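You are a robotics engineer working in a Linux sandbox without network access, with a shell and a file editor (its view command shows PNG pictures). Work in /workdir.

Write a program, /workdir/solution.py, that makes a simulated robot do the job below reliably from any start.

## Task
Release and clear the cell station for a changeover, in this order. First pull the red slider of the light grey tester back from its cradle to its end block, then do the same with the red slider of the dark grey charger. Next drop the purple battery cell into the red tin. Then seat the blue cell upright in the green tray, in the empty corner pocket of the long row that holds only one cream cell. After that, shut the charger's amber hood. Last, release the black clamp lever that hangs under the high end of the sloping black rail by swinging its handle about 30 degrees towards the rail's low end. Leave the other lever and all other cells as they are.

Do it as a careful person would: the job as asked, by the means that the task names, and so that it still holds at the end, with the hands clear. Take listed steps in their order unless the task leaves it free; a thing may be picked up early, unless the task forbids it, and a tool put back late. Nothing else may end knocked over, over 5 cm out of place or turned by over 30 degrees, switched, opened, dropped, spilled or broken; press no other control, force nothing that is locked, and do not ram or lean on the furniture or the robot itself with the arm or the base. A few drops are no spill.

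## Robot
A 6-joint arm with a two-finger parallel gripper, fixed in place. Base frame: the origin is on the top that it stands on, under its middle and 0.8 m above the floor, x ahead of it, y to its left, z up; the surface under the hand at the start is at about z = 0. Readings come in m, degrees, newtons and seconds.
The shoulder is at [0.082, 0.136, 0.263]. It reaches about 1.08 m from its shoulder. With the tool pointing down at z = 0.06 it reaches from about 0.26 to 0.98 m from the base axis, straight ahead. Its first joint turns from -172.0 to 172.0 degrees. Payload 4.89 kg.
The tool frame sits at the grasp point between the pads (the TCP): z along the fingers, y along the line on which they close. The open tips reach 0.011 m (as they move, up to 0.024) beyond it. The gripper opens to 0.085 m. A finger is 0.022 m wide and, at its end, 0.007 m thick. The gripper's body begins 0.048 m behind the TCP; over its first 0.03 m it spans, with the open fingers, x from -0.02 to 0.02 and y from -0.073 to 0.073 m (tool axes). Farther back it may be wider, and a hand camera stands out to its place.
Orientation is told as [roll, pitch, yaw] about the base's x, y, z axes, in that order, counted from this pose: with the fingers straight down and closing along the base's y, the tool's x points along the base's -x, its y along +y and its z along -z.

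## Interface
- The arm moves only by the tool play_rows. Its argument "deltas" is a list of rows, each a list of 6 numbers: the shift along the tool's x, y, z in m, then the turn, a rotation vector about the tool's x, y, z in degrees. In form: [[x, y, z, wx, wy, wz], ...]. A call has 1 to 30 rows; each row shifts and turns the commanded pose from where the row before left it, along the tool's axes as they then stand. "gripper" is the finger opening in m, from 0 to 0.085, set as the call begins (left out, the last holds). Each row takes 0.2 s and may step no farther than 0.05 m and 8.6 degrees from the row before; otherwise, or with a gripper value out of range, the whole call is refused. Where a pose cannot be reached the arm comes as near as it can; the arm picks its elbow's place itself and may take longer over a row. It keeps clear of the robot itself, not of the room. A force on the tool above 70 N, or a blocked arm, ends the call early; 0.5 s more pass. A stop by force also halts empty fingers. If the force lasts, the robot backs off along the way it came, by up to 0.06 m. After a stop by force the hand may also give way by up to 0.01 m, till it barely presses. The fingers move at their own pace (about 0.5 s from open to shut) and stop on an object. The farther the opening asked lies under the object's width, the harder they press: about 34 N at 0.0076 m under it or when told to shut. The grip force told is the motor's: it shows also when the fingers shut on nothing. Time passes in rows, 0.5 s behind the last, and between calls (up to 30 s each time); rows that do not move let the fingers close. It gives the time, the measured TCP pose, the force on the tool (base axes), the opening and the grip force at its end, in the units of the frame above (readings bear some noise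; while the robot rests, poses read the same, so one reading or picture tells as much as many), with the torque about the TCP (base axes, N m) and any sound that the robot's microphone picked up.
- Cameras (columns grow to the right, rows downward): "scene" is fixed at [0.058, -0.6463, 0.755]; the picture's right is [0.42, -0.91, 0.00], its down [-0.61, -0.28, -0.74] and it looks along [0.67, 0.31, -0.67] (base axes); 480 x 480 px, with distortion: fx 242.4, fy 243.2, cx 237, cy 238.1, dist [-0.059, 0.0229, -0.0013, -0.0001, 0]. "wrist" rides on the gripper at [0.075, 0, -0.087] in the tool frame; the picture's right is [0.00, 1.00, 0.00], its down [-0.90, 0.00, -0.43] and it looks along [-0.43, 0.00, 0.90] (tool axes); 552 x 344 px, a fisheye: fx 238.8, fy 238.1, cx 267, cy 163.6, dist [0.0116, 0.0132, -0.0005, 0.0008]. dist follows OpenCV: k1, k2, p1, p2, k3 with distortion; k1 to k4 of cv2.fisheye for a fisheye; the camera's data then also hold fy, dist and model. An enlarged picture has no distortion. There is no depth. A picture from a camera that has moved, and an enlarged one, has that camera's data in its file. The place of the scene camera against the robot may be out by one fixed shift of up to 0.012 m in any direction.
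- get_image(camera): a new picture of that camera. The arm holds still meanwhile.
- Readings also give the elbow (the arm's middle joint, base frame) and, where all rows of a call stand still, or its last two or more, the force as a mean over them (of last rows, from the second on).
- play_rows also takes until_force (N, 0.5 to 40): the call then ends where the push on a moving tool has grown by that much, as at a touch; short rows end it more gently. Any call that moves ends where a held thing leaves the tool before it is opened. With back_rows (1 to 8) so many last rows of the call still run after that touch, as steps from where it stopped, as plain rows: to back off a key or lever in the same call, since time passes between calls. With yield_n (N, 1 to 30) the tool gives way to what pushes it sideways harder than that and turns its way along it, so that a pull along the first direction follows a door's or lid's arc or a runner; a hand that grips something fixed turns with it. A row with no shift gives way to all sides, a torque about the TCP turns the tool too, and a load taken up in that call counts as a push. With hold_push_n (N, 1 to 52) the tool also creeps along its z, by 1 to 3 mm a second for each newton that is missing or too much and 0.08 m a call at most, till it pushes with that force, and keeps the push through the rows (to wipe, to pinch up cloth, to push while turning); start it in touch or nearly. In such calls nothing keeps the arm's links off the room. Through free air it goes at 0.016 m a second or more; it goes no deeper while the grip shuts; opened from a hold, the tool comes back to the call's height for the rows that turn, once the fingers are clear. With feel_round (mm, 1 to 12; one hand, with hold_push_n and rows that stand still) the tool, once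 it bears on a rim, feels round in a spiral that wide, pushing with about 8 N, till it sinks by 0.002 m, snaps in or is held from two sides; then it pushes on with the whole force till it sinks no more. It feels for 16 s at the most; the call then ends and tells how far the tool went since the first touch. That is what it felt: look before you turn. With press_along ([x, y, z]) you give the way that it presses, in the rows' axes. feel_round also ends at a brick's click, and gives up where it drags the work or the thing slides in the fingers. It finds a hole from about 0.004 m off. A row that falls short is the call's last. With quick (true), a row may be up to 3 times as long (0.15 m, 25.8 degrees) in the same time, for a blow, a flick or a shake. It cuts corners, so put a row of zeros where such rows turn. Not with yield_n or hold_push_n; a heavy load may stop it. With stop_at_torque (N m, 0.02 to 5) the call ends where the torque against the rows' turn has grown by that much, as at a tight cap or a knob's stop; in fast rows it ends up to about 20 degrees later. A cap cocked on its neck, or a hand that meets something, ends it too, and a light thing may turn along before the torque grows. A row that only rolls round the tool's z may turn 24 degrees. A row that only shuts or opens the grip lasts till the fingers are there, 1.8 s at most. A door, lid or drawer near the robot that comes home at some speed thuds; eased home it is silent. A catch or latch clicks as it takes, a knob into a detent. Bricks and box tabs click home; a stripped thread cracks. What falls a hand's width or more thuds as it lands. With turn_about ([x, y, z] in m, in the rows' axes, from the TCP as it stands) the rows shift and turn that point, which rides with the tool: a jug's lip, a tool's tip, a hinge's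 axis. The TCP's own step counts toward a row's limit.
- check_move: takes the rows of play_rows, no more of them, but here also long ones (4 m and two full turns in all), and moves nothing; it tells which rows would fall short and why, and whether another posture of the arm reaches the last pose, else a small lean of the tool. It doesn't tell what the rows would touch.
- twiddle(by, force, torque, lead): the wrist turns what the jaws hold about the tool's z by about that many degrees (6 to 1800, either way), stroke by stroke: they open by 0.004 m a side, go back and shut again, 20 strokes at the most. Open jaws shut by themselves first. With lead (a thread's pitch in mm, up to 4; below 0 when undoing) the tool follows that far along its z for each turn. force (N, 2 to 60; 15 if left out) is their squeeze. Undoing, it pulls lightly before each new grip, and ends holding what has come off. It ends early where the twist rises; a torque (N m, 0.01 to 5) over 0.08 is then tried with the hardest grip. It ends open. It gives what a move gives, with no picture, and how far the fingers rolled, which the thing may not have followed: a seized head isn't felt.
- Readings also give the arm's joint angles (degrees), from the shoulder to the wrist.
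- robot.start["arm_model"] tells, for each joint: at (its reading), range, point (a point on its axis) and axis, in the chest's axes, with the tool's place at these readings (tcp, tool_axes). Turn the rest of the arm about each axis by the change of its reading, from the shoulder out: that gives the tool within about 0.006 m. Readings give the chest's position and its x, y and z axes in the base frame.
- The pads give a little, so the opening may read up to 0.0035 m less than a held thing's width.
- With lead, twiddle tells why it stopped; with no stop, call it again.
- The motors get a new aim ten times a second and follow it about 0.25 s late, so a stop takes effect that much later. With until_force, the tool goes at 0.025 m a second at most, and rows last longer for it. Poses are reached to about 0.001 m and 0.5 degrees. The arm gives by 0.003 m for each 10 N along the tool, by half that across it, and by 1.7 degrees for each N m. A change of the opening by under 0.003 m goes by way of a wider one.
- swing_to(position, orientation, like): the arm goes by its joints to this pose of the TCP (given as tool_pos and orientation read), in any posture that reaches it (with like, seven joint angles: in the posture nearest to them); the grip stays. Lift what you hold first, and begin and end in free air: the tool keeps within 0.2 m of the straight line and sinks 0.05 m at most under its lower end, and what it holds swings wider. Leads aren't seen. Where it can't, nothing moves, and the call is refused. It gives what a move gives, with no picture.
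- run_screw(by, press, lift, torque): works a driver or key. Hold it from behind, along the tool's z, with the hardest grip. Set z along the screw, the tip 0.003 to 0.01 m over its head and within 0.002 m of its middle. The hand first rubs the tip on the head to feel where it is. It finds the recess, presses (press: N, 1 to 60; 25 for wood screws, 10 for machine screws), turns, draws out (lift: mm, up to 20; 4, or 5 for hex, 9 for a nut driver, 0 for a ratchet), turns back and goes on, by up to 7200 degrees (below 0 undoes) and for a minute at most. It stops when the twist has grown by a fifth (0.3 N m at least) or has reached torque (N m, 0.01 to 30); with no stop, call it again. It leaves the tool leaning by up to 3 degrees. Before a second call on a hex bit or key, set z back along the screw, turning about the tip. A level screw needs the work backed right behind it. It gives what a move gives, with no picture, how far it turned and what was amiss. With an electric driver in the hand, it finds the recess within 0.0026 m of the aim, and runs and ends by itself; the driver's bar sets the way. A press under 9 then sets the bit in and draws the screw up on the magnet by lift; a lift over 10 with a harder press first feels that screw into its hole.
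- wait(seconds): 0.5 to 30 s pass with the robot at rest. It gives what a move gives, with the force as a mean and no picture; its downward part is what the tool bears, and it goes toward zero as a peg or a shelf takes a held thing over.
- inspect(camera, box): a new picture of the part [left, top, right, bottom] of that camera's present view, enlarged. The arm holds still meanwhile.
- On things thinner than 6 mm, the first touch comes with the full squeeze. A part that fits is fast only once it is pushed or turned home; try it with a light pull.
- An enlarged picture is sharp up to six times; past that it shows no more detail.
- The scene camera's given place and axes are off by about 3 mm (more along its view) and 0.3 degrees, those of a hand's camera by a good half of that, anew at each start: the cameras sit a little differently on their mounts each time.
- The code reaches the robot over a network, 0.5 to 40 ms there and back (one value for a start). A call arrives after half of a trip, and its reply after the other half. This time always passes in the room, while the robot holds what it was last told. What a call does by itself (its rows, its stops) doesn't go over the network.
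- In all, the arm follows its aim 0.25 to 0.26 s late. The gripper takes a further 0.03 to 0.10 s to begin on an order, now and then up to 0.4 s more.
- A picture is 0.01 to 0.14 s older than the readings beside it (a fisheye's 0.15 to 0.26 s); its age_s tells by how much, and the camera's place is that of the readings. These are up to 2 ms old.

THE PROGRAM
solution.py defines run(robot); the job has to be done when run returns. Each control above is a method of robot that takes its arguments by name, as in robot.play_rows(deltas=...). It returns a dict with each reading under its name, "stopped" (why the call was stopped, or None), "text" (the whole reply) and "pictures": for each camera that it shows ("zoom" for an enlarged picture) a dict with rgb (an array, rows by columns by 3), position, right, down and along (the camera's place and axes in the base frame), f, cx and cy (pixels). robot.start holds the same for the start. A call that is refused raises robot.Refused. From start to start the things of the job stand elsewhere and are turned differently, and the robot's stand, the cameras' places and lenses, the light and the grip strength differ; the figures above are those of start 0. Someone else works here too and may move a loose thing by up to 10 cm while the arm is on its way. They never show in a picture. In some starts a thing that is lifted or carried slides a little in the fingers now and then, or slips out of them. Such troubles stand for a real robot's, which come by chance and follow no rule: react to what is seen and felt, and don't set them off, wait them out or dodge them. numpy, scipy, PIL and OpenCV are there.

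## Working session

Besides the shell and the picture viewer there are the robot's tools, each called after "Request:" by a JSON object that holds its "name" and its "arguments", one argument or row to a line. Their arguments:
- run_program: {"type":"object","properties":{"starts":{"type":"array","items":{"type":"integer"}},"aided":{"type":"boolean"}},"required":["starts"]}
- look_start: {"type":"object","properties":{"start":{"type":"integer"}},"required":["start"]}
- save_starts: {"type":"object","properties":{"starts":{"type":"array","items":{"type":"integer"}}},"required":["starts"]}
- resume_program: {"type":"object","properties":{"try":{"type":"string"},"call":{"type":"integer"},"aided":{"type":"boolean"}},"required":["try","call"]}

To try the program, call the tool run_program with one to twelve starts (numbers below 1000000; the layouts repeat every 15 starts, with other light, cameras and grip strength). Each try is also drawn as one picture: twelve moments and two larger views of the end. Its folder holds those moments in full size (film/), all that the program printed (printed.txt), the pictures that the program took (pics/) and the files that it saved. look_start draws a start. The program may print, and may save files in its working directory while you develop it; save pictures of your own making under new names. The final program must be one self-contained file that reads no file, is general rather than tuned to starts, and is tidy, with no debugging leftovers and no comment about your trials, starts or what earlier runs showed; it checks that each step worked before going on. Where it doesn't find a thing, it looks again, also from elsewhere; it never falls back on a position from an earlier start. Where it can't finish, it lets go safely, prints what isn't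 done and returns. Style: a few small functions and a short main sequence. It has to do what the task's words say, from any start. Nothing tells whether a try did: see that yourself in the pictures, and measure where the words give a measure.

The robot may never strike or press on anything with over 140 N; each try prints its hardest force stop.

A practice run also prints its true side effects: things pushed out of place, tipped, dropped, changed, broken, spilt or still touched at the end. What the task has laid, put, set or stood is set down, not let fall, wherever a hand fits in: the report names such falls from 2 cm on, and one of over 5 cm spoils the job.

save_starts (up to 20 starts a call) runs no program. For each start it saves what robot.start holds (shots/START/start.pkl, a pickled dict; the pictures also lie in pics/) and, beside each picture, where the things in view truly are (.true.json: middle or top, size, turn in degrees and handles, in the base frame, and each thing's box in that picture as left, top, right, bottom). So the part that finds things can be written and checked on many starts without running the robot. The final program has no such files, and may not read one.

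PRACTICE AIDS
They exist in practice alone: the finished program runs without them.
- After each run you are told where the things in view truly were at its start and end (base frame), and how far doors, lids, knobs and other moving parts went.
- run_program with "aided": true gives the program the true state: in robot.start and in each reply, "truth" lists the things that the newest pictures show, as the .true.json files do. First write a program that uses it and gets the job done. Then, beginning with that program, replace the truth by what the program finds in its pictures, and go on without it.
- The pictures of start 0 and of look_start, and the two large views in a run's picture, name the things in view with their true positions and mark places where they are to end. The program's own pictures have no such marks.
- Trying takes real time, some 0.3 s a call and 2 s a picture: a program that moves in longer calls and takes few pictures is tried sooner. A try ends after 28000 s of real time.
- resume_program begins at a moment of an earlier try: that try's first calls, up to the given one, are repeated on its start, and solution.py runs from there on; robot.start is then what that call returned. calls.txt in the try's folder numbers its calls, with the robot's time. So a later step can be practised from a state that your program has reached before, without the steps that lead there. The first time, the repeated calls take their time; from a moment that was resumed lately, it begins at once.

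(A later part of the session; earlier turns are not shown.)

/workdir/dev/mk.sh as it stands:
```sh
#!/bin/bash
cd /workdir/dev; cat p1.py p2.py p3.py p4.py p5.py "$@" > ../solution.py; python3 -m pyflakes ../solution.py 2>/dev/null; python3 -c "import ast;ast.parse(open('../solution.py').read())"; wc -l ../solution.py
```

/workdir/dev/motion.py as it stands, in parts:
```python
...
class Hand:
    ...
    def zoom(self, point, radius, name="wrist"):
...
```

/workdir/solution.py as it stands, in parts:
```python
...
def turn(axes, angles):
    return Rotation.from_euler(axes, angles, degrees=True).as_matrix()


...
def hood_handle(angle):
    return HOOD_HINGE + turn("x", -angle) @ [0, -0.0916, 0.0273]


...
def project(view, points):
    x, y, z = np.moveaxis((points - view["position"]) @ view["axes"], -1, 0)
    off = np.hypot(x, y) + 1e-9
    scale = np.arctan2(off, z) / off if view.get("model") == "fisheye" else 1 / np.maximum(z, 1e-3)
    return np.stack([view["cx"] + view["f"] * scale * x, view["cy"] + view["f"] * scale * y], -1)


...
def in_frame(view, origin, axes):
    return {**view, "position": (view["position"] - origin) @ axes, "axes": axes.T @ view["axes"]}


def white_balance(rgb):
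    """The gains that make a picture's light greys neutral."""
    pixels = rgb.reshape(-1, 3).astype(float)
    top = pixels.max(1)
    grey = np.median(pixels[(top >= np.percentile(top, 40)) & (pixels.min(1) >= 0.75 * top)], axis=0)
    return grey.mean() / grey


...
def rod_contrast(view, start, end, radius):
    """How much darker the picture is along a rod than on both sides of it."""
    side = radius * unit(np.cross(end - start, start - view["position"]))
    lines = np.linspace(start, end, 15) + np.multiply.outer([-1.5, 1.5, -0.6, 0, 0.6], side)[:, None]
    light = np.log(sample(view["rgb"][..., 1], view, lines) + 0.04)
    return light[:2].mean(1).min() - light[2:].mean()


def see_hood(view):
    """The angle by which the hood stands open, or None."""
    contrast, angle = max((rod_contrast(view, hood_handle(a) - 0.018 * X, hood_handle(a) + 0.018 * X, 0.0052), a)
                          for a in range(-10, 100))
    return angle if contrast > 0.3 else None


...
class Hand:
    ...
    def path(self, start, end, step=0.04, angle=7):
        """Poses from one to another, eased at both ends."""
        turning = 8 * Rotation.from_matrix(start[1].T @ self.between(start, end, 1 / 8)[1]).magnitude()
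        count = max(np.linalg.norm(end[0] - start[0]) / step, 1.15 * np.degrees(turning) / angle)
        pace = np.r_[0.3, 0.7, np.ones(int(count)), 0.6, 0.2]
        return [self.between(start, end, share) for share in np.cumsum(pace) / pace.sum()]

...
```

View /tmp/b.png

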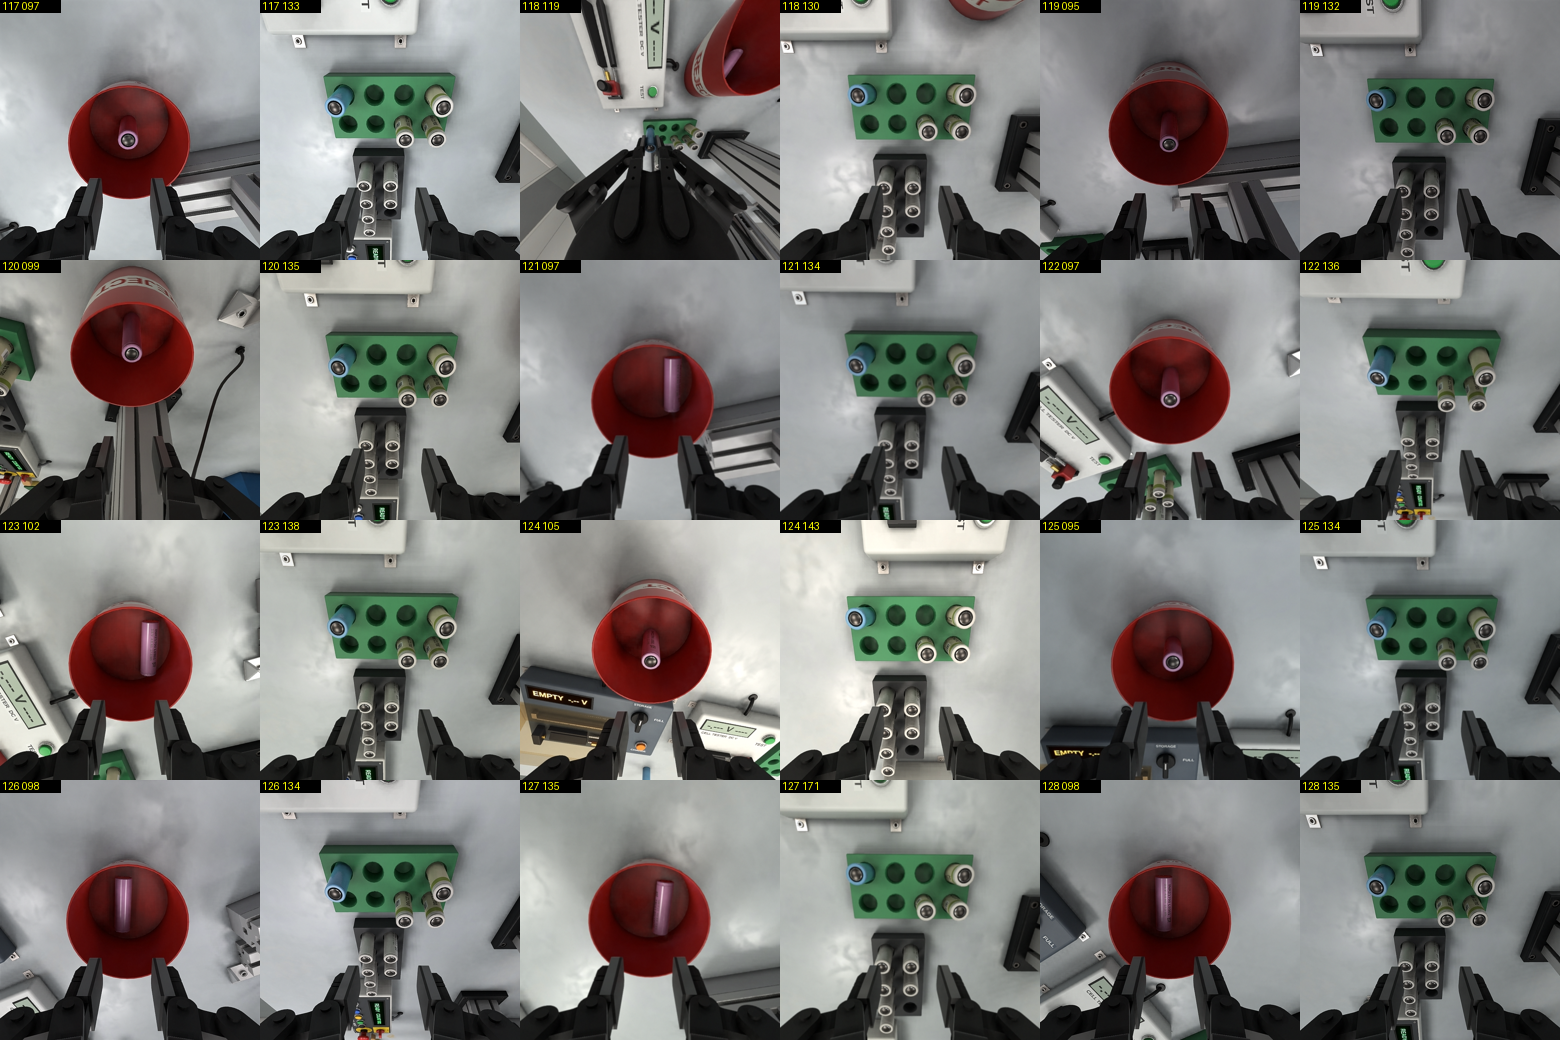

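View /tmp/a.png

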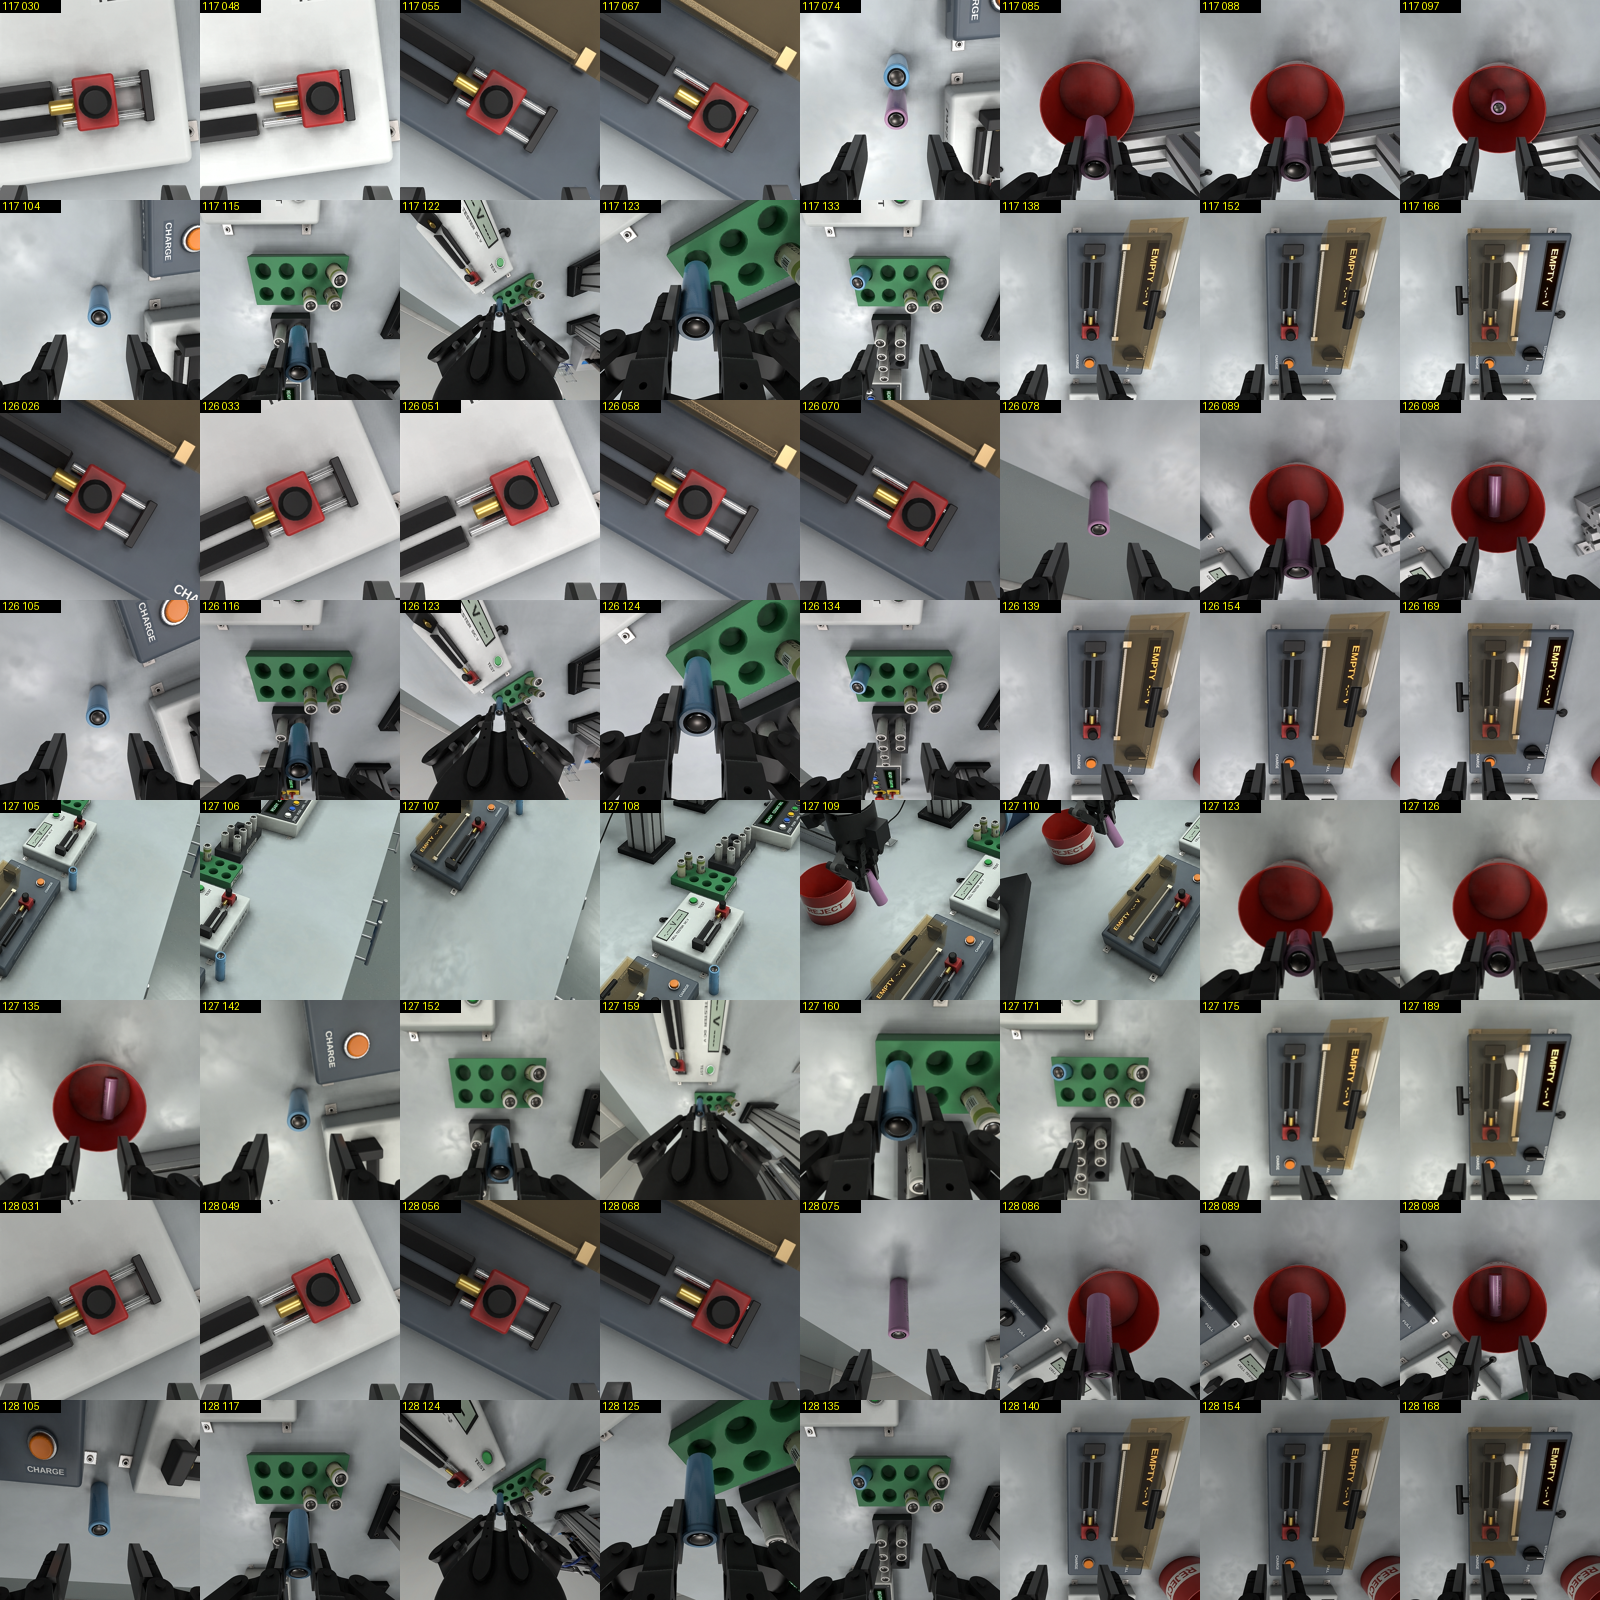

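```bash
cd /workdir/dev; cat > ld.py <<'E'
import sys,json,glob,numpy as np,cv2
sys.path.insert(0,'/workdir')
import solution as N
from PIL import Image
L={0:(.707,-.328,0),1:(.707,-.328,0),2:(.268,-.732,-45),3:(.328,.607,90),4:(.607,-.328,0),5:(.707,-.328,0),6:(.268,-.732,-45),7:(.661,.197,45),8:(.707,-.378,0),9:(.697,.233,45),10:(.707,-.328,0),11:(.707,-.378,0),12:(.707,-.328,0),13:(.607,-.328,0),14:(.607,-.328,0)}
def load(run,st,n):
    d='/workdir/runs/%s_start%d/pics/'%(run,st)
    j=json.load(open(d+n+'_zoom.json')); cam='scene' if np.allclose(j['position'],json.load(open(d+'000_scene.json'))['position'],atol=1e-3) else 'wrist'
    g=N.white_balance(np.array(Image.open(d+'000_%s.png'%cam).convert('RGB')))
    rgb=np.array(Image.open(d+n+'_zoom.png').convert('RGB')); x,y,a=L[st%15]
    v={**j,'position':np.array(j['position']),'axes':np.c_[j['right'],j['down'],j['along']],'cam':cam}
    v=N.in_frame(v,np.array([x,y,0]),N.turn('z',a)); v['rgb']=cv2.GaussianBlur(np.float32(rgb*g/255),(0,0),1.2)
    return v
def nums(run,st): return [f[-13:-10] for f in sorted(glob.glob('/workdir/runs/%s_start%d/pics/*zoom.json'%(run,st)))]
E
cat > /tmp/h.py <<'E'
import sys; sys.path.insert(0,'/workdir/dev')
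from ld import *
ims=[]
for st,n in ((117,'138'),(117,'152'),(126,'139'),(126,'154'),(128,'140'),(128,'154')):
    v=load('030',st,n)
    c=[(round(N.rod_contrast(v,N.hood_handle(a)-0.018*N.X,N.hood_handle(a)+0.018*N.X,0.0052),2),a) for a in range(-10,100)]
    print(st,n,N.see_hood(v),[x for x in c[70:110] if x[0]>0.1])
    im=np.uint8(np.clip(v['rgb'],0,1)*255).copy()
    for a,col in ((80,(0,255,0)),(N.see_hood(v),(255,0,0))):
        p=N.project(v,np.array([N.hood_handle(a)-0.018*N.X,N.hood_handle(a)+0.018*N.X])).astype(int); cv2.line(im,tuple(map(int,p[0])),tuple(map(int,p[1])),col,1)
    ims.append(im)
Image.fromarray(np.hstack(ims[::2])).save('/tmp/a.png')
E
python3 /tmp/h.py; for s in 117 126 128; do grep -v check_move ../runs/030_start$s/calls.txt | tail -40 | head -24 | tr '\n' ';' | sed 's/play_rows/p/g'; echo; done
```

```text
117 138 78 [(np.float64(0.23), 76), (np.float64(0.43), 77), (np.float64(0.73), 78), (np.float64(0.26), 79)]
117 152 78 [(np.float64(0.22), 76), (np.float64(0.51), 77), (np.float64(0.77), 78), (np.float64(0.15), 79)]
126 139 80 [(np.float64(0.12), 70), (np.float64(0.19), 78), (np.float64(0.4), 79), (np.float64(0.71), 80), (np.float64(0.2), 81)]
126 154 80 [(np.float64(0.25), 78), (np.float64(0.47), 79), (np.float64(0.74), 80), (np.float64(0.11), 81)]
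128 140 79 [(np.float64(0.32), 77), (np.float64(0.55), 78), (np.float64(0.56), 79), (np.float64(0.37), 80)]
128 154 79 [(np.float64(0.12), 68), (np.float64(0.32), 77), (np.float64(0.57), 78), (np.float64(0.58), 79), (np.float64(0.16), 80)]
112 150.2 s p;113 150.2 s inspect;116 154.1 s p;117 154.1 s inspect;119 155.1 s p;120 157.6 s p;121 161.3 s p;122 162.2 s p;123 166.7 s p;124 172.8 s p;125 174.3 s p;127 176.1 s p;128 179.6 s p;129 179.6 s inspect;131 180.6 s p;132 182.3 s p;133 185.8 s p;134 186.9 s p;135 191.5 s p;136 196.3 s p;137 197.8 s p;139 199.3 s p;140 202.9 s p;141 202.9 s inspect;
112 155.2 s p;113 155.3 s inspect;116 159.0 s p;117 159.1 s inspect;120 160.2 s p;121 163.0 s p;122 166.8 s p;123 167.7 s p;124 172.3 s p;125 178.4 s p;126 180.0 s p;128 181.8 s p;129 185.6 s p;130 185.6 s inspect;133 186.8 s p;134 188.7 s p;135 192.3 s p;136 193.2 s p;137 197.8 s p;138 203.1 s p;139 204.6 s p;141 206.5 s p;142 210.2 s p;143 210.3 s inspect;
113 150.2 s p;114 150.2 s inspect;117 154.1 s p;118 154.1 s inspect;120 155.2 s p;121 157.7 s p;122 161.4 s p;123 162.3 s p;124 166.8 s p;125 172.9 s p;126 174.5 s p;128 176.2 s p;129 179.7 s p;130 179.8 s inspect;132 180.7 s p;133 182.4 s p;134 186.2 s p;135 187.1 s p;136 191.6 s p;137 196.5 s p;138 198.0 s p;140 199.8 s p;141 203.3 s p;142 203.3 s inspect;
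```

View /tmp/a.png

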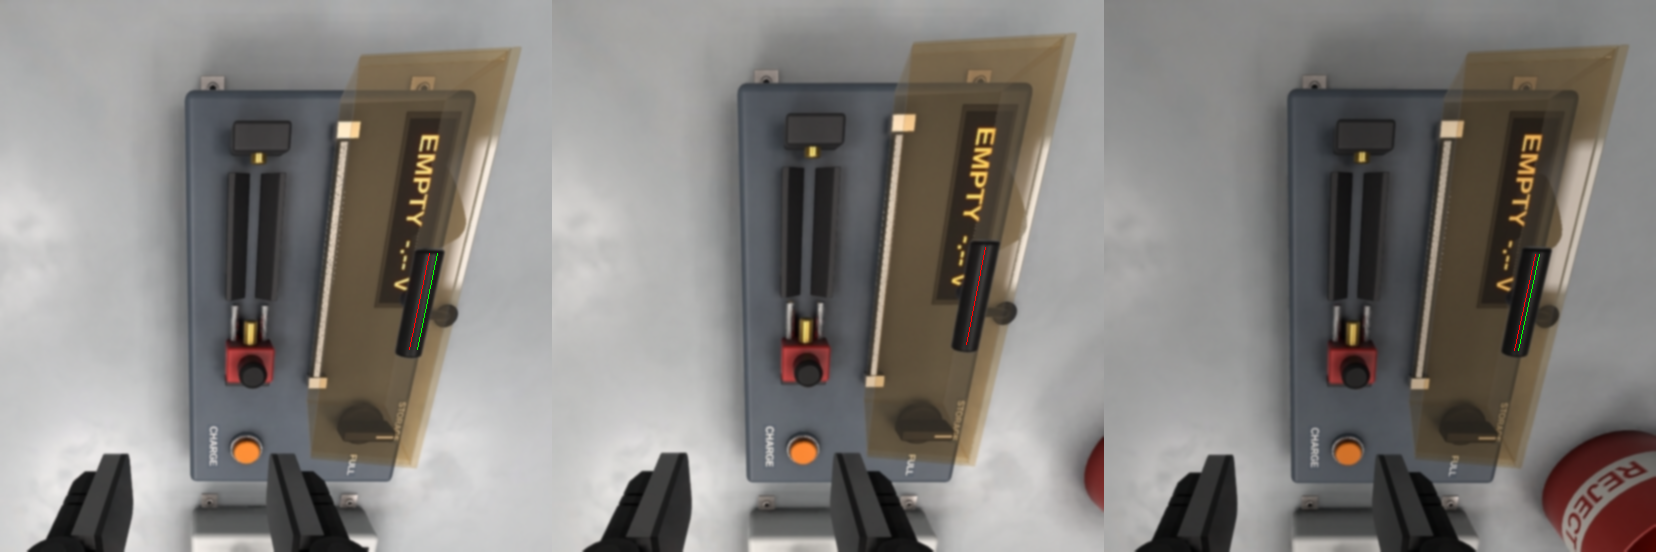

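```bash
cd /workdir/runs; ls 030_start117/film 030_start126/film 030_start128/film | tr '\n' ' '; echo; cat ../dev/dbg.py; cat ../dev/sm.sh; sed -n 115,128p 030_start117/calls.txt
```

```text
030_start117/film: 00_0s.png 01_22s.png 02_37s.png 03_54s.png 04_66s.png 05_89s.png 06_106s.png 07_126s.png 08_143s.png 09_173s.png 10_196s.png 11_231s.png  030_start126/film: 00_0s.png 01_24s.png 02_39s.png 03_57s.png 04_76s.png 05_87s.png 06_110s.png 07_122s.png 08_148s.png 09_178s.png 10_203s.png 11_239s.png  030_start128/film: 00_0s.png 01_22s.png 02_36s.png 03_53s.png 04_72s.png 05_87s.png 06_110s.png 07_123s.png 08_145s.png 09_173s.png 10_196s.png 11_231s.png 


# ---------------- development logging (not part of the final program)
import pickle, time, traceback
np.set_printoptions(suppress=True, precision=1, linewidth=220)
_LOG = open('log.txt', 'w'); _DATA = []; _T = {}; _H = []
def L(*a):
    print(*[np.round(x, 2) if isinstance(x, float) else x for x in a], file=_LOG, flush=True)
def _P(p):
    return None if p is None else np.r_[1000 * np.asarray(p)[:3], np.asarray(p)[3:]]
class _Spy:
    def __init__(self, robot):
        self.r = robot; self.start = robot.start; self.Refused = robot.Refused; self.n = 0
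        for t in robot.start.get('truth') or []: _T[t['name']] = t
    def __getattr__(self, name):
        def call(**kw):
            r = getattr(self.r, name)(**kw); self.n += 1
            for t in r.get('truth') or []: _T[t['name']] = t
            if name in ('play_rows', 'wait'):
                h = _H[0]; p = (r['tool_pos'] - h.origin) @ h.axes
                heard = [l for l in r['text'].split('\n') if 'heard' in l or 'felt' in l or 'feel' in l]
                L(f'  #{self.n} t{r["clock"]:.0f}', len(kw.get('deltas', [])), {k: v for k, v in kw.items() if k not in ('deltas','press_along')} or '', _P(p), 'e', _P(p - _G[0]), 'F', np.array(r['wrist_force']) @ h.axes, 'g', r['finger_gap'], 'j', round(r['joint angles'][0]), round(r['joint angles'][-1]), (r['stopped'] or '').replace('the force on the tool changed by as much as was asked; the commanded pose now lies on the row\'s line, as far along as the tool got', 'touch'), *heard)
            if name == 'check_move' and 'every row' not in r['text']: L('  check no', r['text'][:110].replace('\n', ' '))
            return r
        return call
def _truth(name):
    h = _H[0]
    key = {'purple cell': 'purple returned cell', 'blue cell': 'blue returned cell', 'tin': 'red reject tin', 'tray': 'green finished tray pocket one', 'tester': 'red tester probe', 'charger': 'red charger probe'}[name]
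    t = _T.get(key)
    if t is None: return None
    p = (np.array(t.get('centre', t.get('top'))) - h.origin) @ h.axes
    return p + ([0.019, 0.057, 0] if name == 'tray' else 0)
def _wrap(name, show):
    f = globals()[name]
    def g(*a, **k):
        r = f(*a, **k); show(r, *a); return r
    globals()[name] = g
_bf = best_fit; _M = [0]
def best_fit(fits, limit):
    fits = list(fits); _M[0] = float(min([f[0] for f in fits], default=-1)); return _bf(fits, limit)
def _obs(r, hand, name, view):
    t = _truth(name)
    L('obs', name, _P(r), 'misfit', _M[0], '' if t is None else f'truth {_P(t)}' if r is None else f'err {_P(r[:3] - t)}')
_wrap('observe', _obs)
_wrap('see_slider', lambda r, v, near: L('slider', _P(r), _M[0]))
_wrap('see_hood', lambda r, v: L('hood', r))
_wrap('see_lever', lambda r, v: L('lever', r))
_wrap('see_empty', lambda r, *a: L('empty', r.astype(int).tolist(), _M[0]))
_wrap('see_rim', lambda r, v, t, p: L('rim', _P(r), 'shift', _P(r - p), '' if _truth('tray') is None else _P(r - _truth('tray') + [0.019, 0.057, 0])))
_wrap('see_held', lambda r, v, h: L('held', _P(r), _M[0]))
_wrap('spot_station', lambda r, h: L('spot', _P(r[0]), bearing(r[1][:, 0])))
_C = ['']
_wrap('pick_up', lambda r, h, n: (_C.__setitem__(0, n), L('picked', _P(h.held))))
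_wrap('find_station', lambda r, h: L('station', _P(h.origin), bearing(h.axes[:, 0]), 'mount', _P(h.mount_error), 'tester', _P(_truth('tester')), 'charger', _P(_truth('charger'))))
STEPS[0] = (STEPS[0][0], find_station)
_look = Hand.look
def _look2(self, point, radius, camera='wrist'):
    v = _look(self, point, radius, camera)
    who = traceback.extract_stack()[-2].name
    _DATA.append(dict(tag=f'{len(_DATA)} {who}', view={**v, 'rgb': np.uint8(np.clip(v['rgb'] * 255, 0, 255))}, pos=self.pos, rot=self.rot, held=self.held, T=dict(_T), origin=self.origin, axes=self.axes))
    L(f' look {len(_DATA) - 1} {who} {camera}')
    if self.held is not None:
        k = _C[0].split()[0] + ' returned cell'
        L('inhand', _P(self.held), 'truth', _P((_truth(_C[0]) - self.pos) @ self.rot) if k in _T else None, _T.get(k, {}).get('tilt'))
    return v
Hand.look = _look2
_init = Hand.__init__
def _init2(self, robot):
    _H[:] = [self]; _init(self, robot)
Hand.__init__ = _init2
_choose = Hand.choose
def _choose2(self, *a):
    w = _choose(self, *a); r = w and w[1]
    L(' choose', *([None] if r is None else (_P(r[0]), 'head', round(bearing(r[1][:, 1]) - 90), 'lean', round(float(np.degrees(np.arcsin((r[1][:, 2] @ np.cross(r[1][:, 1], UP)))))), 'room', round(1000 * min(self.clearances(p, r[1], OPEN).min() for p in np.linspace(w[0][0], r[0], 9))))))
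    return w
Hand.choose = _choose2
_follow = Hand.follow; _G = [np.zeros(3)]
def _follow2(self, poses, **k):
    _G[0] = poses[-1][0]; return _follow(self, poses, **k)
Hand.follow = _follow2
_run = run
def run(robot):
    t = time.process_time()
    try:
        _run(_Spy(robot))
    finally:
        L('cpu', time.process_time() - t)
        pickle.dump(_DATA, open('data.pkl', 'wb'))
#!/bin/bash
cd /workdir/runs; for d in $1_start*; do echo "== $d $(tail -1 $d/printed.txt | cut -c1-80)"; grep -E "${2:-^inhand|^held|^rim|feel_round|^lever|^hood}" $d/log.txt | sed 's/np.float64//; s/array//' | cut -c1-${3:-110}; done
115 150.5 s check_move
116 154.1 s play_rows
117 154.1 s inspect
118 154.2 s check_move
119 155.1 s play_rows
120 157.6 s play_rows
121 161.3 s play_rows
122 162.2 s play_rows
123 166.7 s play_rows
124 172.8 s play_rows
125 174.3 s play_rows
126 174.4 s check_move
127 176.1 s play_rows
128 179.6 s play_rows
```

```bash
cd /workdir/runs; python3 - <<'E'
from PIL import Image
import numpy as np
fs=['030_start117/film/09_173s.png','030_start117/film/10_196s.png','030_start126/film/09_178s.png','030_start128/film/09_173s.png']
ims=[Image.open(f).convert('RGB') for f in fs]; print(ims[0].size)
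w,h=ims[0].size; s=780/w
M=Image.new('RGB',(1560,int(h*s)*2))
for i,im in enumerate(ims): M.paste(im.resize((780,int(h*s))),((i%2)*780,(i//2)*int(h*s)))
M.save('/tmp/a.png')
E
cd ../dev; cp ../solution.py /workdir/dev/bak/solution_030.py; ./mk.sh dbg.py
```

```text
(640, 400)
979 ../solution.py
```

View /tmp/a.png

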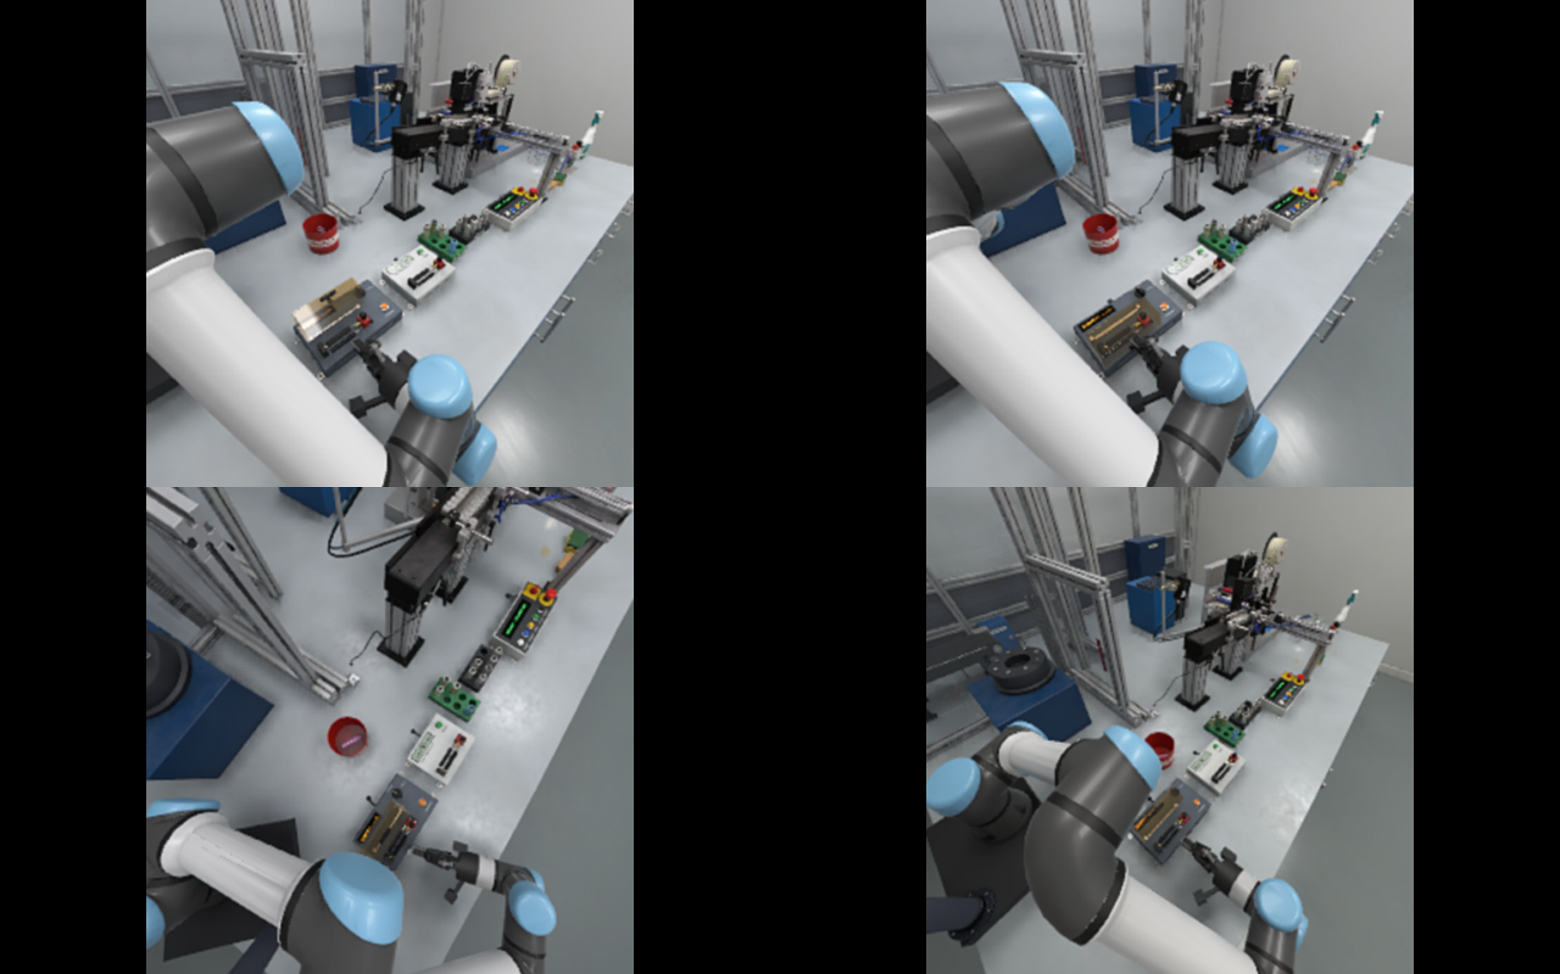

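Request:
{"name": "run_program", "arguments": {
  "starts": [117,128],
  "aided": true
}}

```text
start 117: the program ran to its end; ended at 205 s after 145 calls; force stops 0; side effects: none; picture: runs/031_start117/film.png
truly, at the start (base frame, m): red tester probe middle [0.707, -0.328, 0.056], slid to 0.013 (shut 0.0, open 0.013); red charger probe middle [0.416, -0.332, 0.056], slid to 0.013 (shut 0.0, open 0.013); purple returned cell middle [0.588, -0.427, 0.035], turned 14.0 degrees; red reject tin middle [0.535, 0.043, 0.048], turned -26.0 degrees; blue returned cell middle [0.55, -0.423, 0.035], turned 0.0 degrees; green finished tray pocket one top [0.821, -0.305, 0.003], turned 0.0 degrees; amber charger hood middle [0.377, -0.268, 0.093], turned to 80.0 degrees (shut 0.0, open 80.0); left black clamp lever middle [1.014, -0.05, 0.209], turned to -0.0 degrees (shut 0.0, open 32.0); orange charge button middle [0.498, -0.33, 0.045], slid to -0.0 (shut 0.0, open 0.003); black charge dial middle [0.478, -0.253, 0.049], turned to 0.0 degrees (shut 0.0, open 90.0)
truly, at the end (base frame, m): red tester probe middle [0.72, -0.328, 0.056], slid to 0.0001 (shut 0.0, open 0.013); red charger probe middle [0.429, -0.332, 0.056], slid to 0.0 (shut 0.0, open 0.013); purple returned cell middle [0.534, 0.042, 0.039], turned 8.0 degrees; red reject tin middle [0.535, 0.043, 0.048], turned -25.0 degrees; blue returned cell middle [0.821, -0.305, 0.038], turned -24.0 degrees; green finished tray pocket one top [0.821, -0.305, 0.003], turned 0.0 degrees; amber charger hood middle [0.377, -0.332, 0.073], turned to -0.0 degrees (shut 0.0, open 80.0); left black clamp lever middle [1.025, -0.05, 0.213], turned to 32.0 degrees (shut 0.0, open 32.0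); new cell middle [0.933, -0.246, 0.038], turned -141.0 degrees; new cell middle [0.971, -0.246, 0.038], turned 136.0 degrees; new cell middle [0.933, -0.284, 0.038], turned -20.0 degrees; new cell middle [0.971, -0.284, 0.038], turned -176.0 degrees; labelled cell middle [0.859, -0.229, 0.038], turned -71.0 degrees; new cell middle [1.009, -0.284, 0.038], turned -9.0 degrees; labelled cell middle [0.859, -0.191, 0.038], turned -46.0 degrees; black infeed tray middle [0.99, -0.265, 0.013], turned 0.0 degrees
truly, parts that move: red tester probe slides from 0 (shut) to 13 (open) mm: 13 at the start, 0.1 to 13 on the way, 0.1 at the end; red charger probe slides from 0 (shut) to 13 (open) mm: 13 at the start, 0 to 13 on the way, 0 at the end; amber charger hood turns from 0 (shut) to 80 (open) degrees: 80 at the start, -0 to 80 on the way, -0 at the end; left black clamp lever turns from 0 (shut) to 32 (open) degrees: -0 at the start, -0 to 32 on the way, 32 at the end; orange charge button slides from 0 (shut) to 3 (open) mm: -0 at the start, -0 to -0 on the way, -0 at the end; black charge dial turns from 0 (shut) to 90 (open) degrees: 0 at the start, 0 to 0 on the way, 0 at the end; charger contact pin slides from 0 (shut) to 4 (open) mm: -0 at the start, -0 to -0 on the way, -0 at the end; green test button slides from 0 (shut) to 3 (open) mm: -0 at the start, -0 to -0 on the way, -0 at the end
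All steps are done.

start 128: the program ran to its end; ended at 214 s after 148 calls; force stops 0; side effects: none; picture: runs/031_start128/film.png
truly, at the start (base frame, m): red tester probe middle [0.707, -0.378, 0.056], slid to 0.013 (shut 0.0, open 0.013); red charger probe middle [0.416, -0.382, 0.056], slid to 0.013 (shut 0.0, open 0.013); purple returned cell middle [0.899, -0.514, 0.035], turned -178.0 degrees; red reject tin middle [0.558, -0.151, 0.048], turned -146.0 degrees; blue returned cell middle [0.55, -0.443, 0.035], turned 0.0 degrees; green finished tray pocket one top [0.821, -0.325, 0.003], turned 0.0 degrees; amber charger hood middle [0.377, -0.318, 0.093], turned to 80.0 degrees (shut 0.0, open 80.0); left black clamp lever middle [1.014, -0.1, 0.209], turned to -0.0 degrees (shut 0.0, open 32.0)
truly, at the end (base frame, m): red tester probe middle [0.72, -0.378, 0.056], slid to 0.0 (shut 0.0, open 0.013); red charger probe middle [0.429, -0.382, 0.056], slid to 0.0001 (shut 0.0, open 0.013); purple returned cell middle [0.557, -0.157, 0.015], turned -122.0 degrees; red reject tin middle [0.559, -0.152, 0.048], turned -146.0 degrees; green finished tray pocket one top [0.818, -0.319, 0.003], turned -1.0 degrees; amber charger hood middle [0.377, -0.382, 0.073], turned to -0.0 degrees (shut 0.0, open 80.0); left black clamp lever middle [1.025, -0.1, 0.213], turned to 32.0 degrees (shut 0.0, open 32.0); new cell middle [0.933, -0.266, 0.038], turned -141.0 degrees; new cell middle [0.971, -0.266, 0.038], turned 136.0 degrees; new cell middle [0.933, -0.304, 0.038], turned -20.0 degrees; new cell middle [0.971, -0.304, 0.038], turned -176.0 degrees; new cell middle [1.009, -0.304, 0.038], turned -9.0 degrees; labelled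 cell middle [0.858, -0.245, 0.038], turned -72.0 degrees; new cell middle [1.047, -0.304, 0.038], turned 29.0 degrees; labelled cell middle [0.859, -0.207, 0.038], turned -47.0 degrees; black infeed tray middle [0.99, -0.285, 0.013], turned 0.0 degrees
truly, parts that move: red tester probe slides from 0 (shut) to 13 (open) mm: 13 at the start, 0 to 13 on the way, 0 at the end; red charger probe slides from 0 (shut) to 13 (open) mm: 13 at the start, 0.1 to 13 on the way, 0.1 at the end; amber charger hood turns from 0 (shut) to 80 (open) degrees: 80 at the start, -0 to 80 on the way, -0 at the end; left black clamp lever turns from 0 (shut) to 32 (open) degrees: -0 at the start, -0 to 32 on the way, 32 at the end; green test button slides from 0 (shut) to 3 (open) mm: -0 at the start, -0 to -0 on the way, -0 at the end; orange charge button slides from 0 (shut) to 3 (open) mm: -0 at the start, -0 to -0 on the way, -0 at the end; black charge dial turns from 0 (shut) to 90 (open) degrees: 0 at the start, 0 to 0 on the way, 0 at the end; top left drawer slides from 0 (shut) to 380 (open) mm: 0 at the start, 0 to 0 on the way, 0 at the end
All steps are done.
```

```bash
cd /workdir/runs; for s in 117 128; do echo == $s; grep -n -A11 -m1 '^hood' 031_start$s/log.txt | cut -c1-190; done; echo; grep -B12 -A10 -m1 '^held' 031_start128/log.txt | cut -c1-260; grep '^station' 031_*/log.txt
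```

```text
== 117
152:hood 79
153-  #119 t156 1 {'gripper': 0.03} [-291.6  -31.2  220.2] e [-0.4  0.3 -1.6] F [-0.5 -0.6  1. ] g 0.03 j -61 -61 
154-  #120 t158 6  [-331.1   37.7  214.1] e [-0.1 -0.2 -0.2] F [-0.3  0.3  0.4] g 0.03 j -63 -63 
155-  #121 t161 15 {'until_force': 5} [-330.8   46.9  155. ] e [ 0.2 -0.1  0. ] F [ 1.  -0.5  0.4] g 0.03 j -62 -63 
156-  #122 t162 1 {'gripper': 0.012} [-330.8   46.8  155. ] e [ 0.2 -0.2  0. ] F [-0.2  0.1  0.7] g 0.01 j -62 -63 
157-  #123 t166 20  [-331.8  -60.    91.8] e [-0.8  0.2 -0. ] F [-0.4 -0.1 -0.7] g 0.01 j -74 -82 
158-  #124 t171 28 {'until_force': 12} [-331.4  -64.8   77.7] e [-0.4  3.7 11.5] F [0.7 0.6 3.8] g 0.01 j -74 -84 stopped in row 21: touch
159-  #125 t173 5  [-331.  -111.5   95.8] e [0.5 0.4 0.2] F [ 0.5 -0.2  0.2] g 0.01 j -75 -85 
160- choose [-291.   -31.6  222.3] head 0 lean 0 room 70
161-  #127 t174 5  [-331.5 -110.6  174.7] e [-0.1  1.2 -0.3] F [-0.2 -0.4  0.1] g 0.01 j -75 -85 
162-  #128 t178 15  [-291.1  -31.2  222.4] e [-0.1  0.4  0.1] F [ 0.2 -0.8  0.2] g 0.01 j -60 -60 
163- look 21 sight_hood wrist
== 128
158:hood 79
159-  #122 t164 1 {'gripper': 0.03} [-292.4  -31.6  220.8] e [-1.   0.  -1.1] F [ 0.1 -0.3  0.6] g 0.03 j -63 -63 
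160-  #123 t166 6  [-330.1   37.8  213.8] e [ 0.9 -0.1 -0.5] F [-0.9  0.3 -0.1] g 0.03 j -66 -66 
161-  #124 t169 15 {'until_force': 5} [-330.9   47.2  154.5] e [ 0.1  0.1 -0.5] F [0.3 0.2 0.3] g 0.03 j -65 -65 
162-  #125 t170 1 {'gripper': 0.012} [-330.9   47.3  154.6] e [ 0.1  0.2 -0.2] F [0.2 0.5 0. ] g 0.01 j -65 -66 
163-  #126 t175 20  [-332.1  -60.5   92.2] e [-1.1 -0.4  0.4] F [ 0.9 -0.3 -1. ] g 0.01 j -75 -83 
164-  #127 t180 28 {'until_force': 12} [-330.6  -64.6   77.2] e [ 0.4  3.8 11. ] F [-0.9  0.6  3.1] g 0.01 j -75 -85 stopped in row 22: touch
165-  #128 t181 5  [-330.4 -112.8   94.2] e [ 0.3 -1.  -0.6] F [-0.3  0.3 -0.3] g 0.01 j -76 -85 
166- choose [-291.   -31.6  222.3] head 0 lean 0 room 70
167-  #130 t183 6  [-329.2 -112.   174.3] e [ 1.4  0.  -0.7] F [0.4 0.3 0.7] g 0.01 j -76 -85 
168-  #131 t186 15  [-292.   -31.9  221.5] e [-1.  -0.3 -0.8] F [ 0.5  0.2 -1.3] g 0.01 j -63 -63 
169- look 22 sight_hood wrist

inhand [   9.1   -0.    27.8    0.  -160. ] truth [11.7  0.4 29.1] 7
obs tray [131.3 109.7  -0.    0.    0. ] misfit 0.95 err [-0.6 -0.8 -3. ]
 choose [142.  109.7 191.9] head 0 lean 12 room 55
empty [[1, 1, 1, 0], [1, 1, 0, 0]] 0.95
 choose [111.5  53.2  67.2] head -33 lean 20 room 3
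  #101 t134 9  [112.4  54.  175.2] e [0.9 0.8 0.2] F [-0.2  0.2 -0.5] g 0.02 j -32 0 
  #102 t135 4  [111.2  52.8 152.1] e [-0.3 -0.4 -0.1] F [-0.2 -0.7 -0.7] g 0.02 j -32 0 
  #103 t138 12 {'until_force': 4} [111.2  52.9 107.8] e [-0.3 -0.3  0.6] F [ 0.  -0.6 -1.1] g 0.02 j -32 0 
 look 18 put_in_tray wrist
inhand [   9.1   -0.    27.8    0.  -160. ] truth [11.1  0.3 28.7] 1
 look 19 put_in_tray wrist
inhand [   9.1   -0.    27.8    0.  -160. ] truth [11.4  0.3 29.7] 1
held [   9.3   -0.9   32.7   -0.  -159.6] 0.03
rim [112.8  52.7  26. ] shift [0.5 0.  0. ] [-0.  -0.8 23. ]
  #106 t140 4  [110.5  54.7 105.5] e [-1.1  0.1  0.6] F [ 0.1  0.3 -1.8] g 0.02 j -32 0 
  #107 t142 17 {'until_force': 4} [110.9  54.   92.5] e [-0.4 -0.6 29.4] F [0.3 0.2 0.5] g 0.02 j -32 0 stopped in row 8: touch
  #108 t143 0 {'seconds': 0.5} [110.9  54.   92.5] e [-0.4 -0.6 29.4] F [ 0.5 -0.1 -0.1] g 0.02 j -32 0 
  #109 t152 5 {'hold_push_n': 8, 'feel_round': 5} [111.8  58.6  69.7] e [  0.9   4.6 -22.8] F [ 0.2 -0.2  0.9] g 0.02 j -32 0 stopped in row 5: it sank and bears again, or is held from two sides; the commanded pose is now the measured one
  #110 t152 0 {'seconds': 0.5} [111.8  58.6  69.7] e [  0.9   4.6 -22.8] F [0.3 0.5 0.1] g 0.02 j -32 0 
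  #111 t154 1 {'gripper': 0.0412} [111.8  58.6  69.6] e [ 0.   0.  -0.1] F [-0.1  0.1 -0.9] g 0.04 j -32 0 
  #112 t155 5  [ 94.7  71.  126.3] e [0.2 1.1 0.3] F [ 0.2  0.4 -0.3] g 0.04 j -32 1 
 choose [142.  109.7 191.9] head 0 lean 12 room 99
  #114 t157 5  [ 93.9  70.1 174.8] e [-0.6 -0.1 -0.2] F [ 0.2 -0.5  0. ] g 0.04 j -32 0 
031_start117/log.txt:station [ 708.1 -329.2    0. ] -0.06 mount [ 0.4 -1.4  0. ] tester [-1.1  1.2 56. ] charger [-292.1   -3.1   56. ]
031_start128/log.txt:station [ 708.2 -378.5    0. ] -0.0 mount [0.8 0.1 0. ] tester [-1.2  0.5 56. ] charger [-292.2   -3.5   56. ]
```

```bash
cd /workdir; cat > solution.py <<'E'
def run(robot):
    r = robot.get_image(camera="wrist")
    print(robot.start["text"][:600])
E
cd runs; python3 - <<'E'
import glob,re,numpy as np
for f in sorted(glob.glob('0[12][0-9]_start*/log.txt')+glob.glob('031_*/log.txt')):
    if f[:3] in ('025','026','027','028') or int(f[:3])<14: continue
    seq=[];cur=None
    for l in open(f):
        if l.startswith('picked'): cur=[]; seq.append(cur)
        m=re.match(r'inhand \[(.*?)\] truth \[(.*?)\] (\S+)',l)
        if m and cur is not None: cur.append((np.fromstring(m[1],sep=' '),np.fromstring(m[2],sep=' '),m[3]))
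    for c in seq:
        if not c: continue
        e=c[0][0]; d=c[-1][1]-e[:3]
        if len(e)>4 and abs(abs(e[4])-180)>10 or np.abs(d).max()>2.5:
            a=np.radians(e[4]); ax=-np.array([np.sin(a),0,np.cos(a)]); pe=np.array([ax[2],0,-ax[0]])
            print(f[:12],'tilt',e[4],'d',d.round(1),'along %.1f across %.1f'%(d@ax,d@pe),c[-1][2])
E
```

```text
017_start10/ tilt -160.0 d [ 0.8 -0.2 -0.9] along -0.6 across 1.1 20
017_start13/ tilt 159.9 d [-0.3  0.6  1.3] along 1.3 across 0.2 18
017_start21/ tilt -159.8 d [ 1.   0.3 -0.7] along -0.3 across 1.2 21
017_start21/ tilt 179.9 d [3.3 0.3 3.6] along 3.6 across 3.3 5
017_start6/l tilt -160.0 d [ 0.1  0.4 -0.2] along -0.2 across 0.2 20
017_start8/l tilt -145.0 d [ 0.2 -0.3 -0.8] along -0.5 across 0.6 35
017_start8/l tilt 180.0 d [-1.  0.  3.] along 3.0 across -1.0 0
023_start4/l tilt -135.0 d [-0.2  0.3  0.4] along 0.1 across -0.4 41
023_start6/l tilt 90.0 d [0.9 0.3 0.2] along -0.9 across 0.2 90
023_start7/l tilt -120.0 d [ 0.6 -0.2  0.2] along 0.6 across 0.1 60
023_start8/l tilt -90.0 d [ 0.   0.6 -0.2] along 0.0 across 0.2 87
024_start30/ tilt -145.0 d [ 1.3 -0.2 -0.9] along 0.0 across 1.6 20
024_start31/ tilt -145.0 d [ 0.6  0.2 -0.3] along 0.1 across 0.7 35
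024_start33/ tilt -145.0 d [-0.4  0.   0.7] along 0.3 across -0.7 32
024_start36/ tilt -160.0 d [-0.8 -0.2  0.6] along 0.3 across -1.0 20
024_start37/ tilt 160.0 d [-0.7 -0.4 -0.6] along -0.3 across -0.9 20
024_start38/ tilt -145.0 d [ 1.8  0.1 -1.2] along 0.0 across 2.2 34
031_start128 tilt -145.0 d [ 1.7  0.1 -0.6] along 0.5 across 1.7 33
031_start128 tilt -160.0 d [2.3 0.3 1.9] along 2.6 across 1.5 1
```

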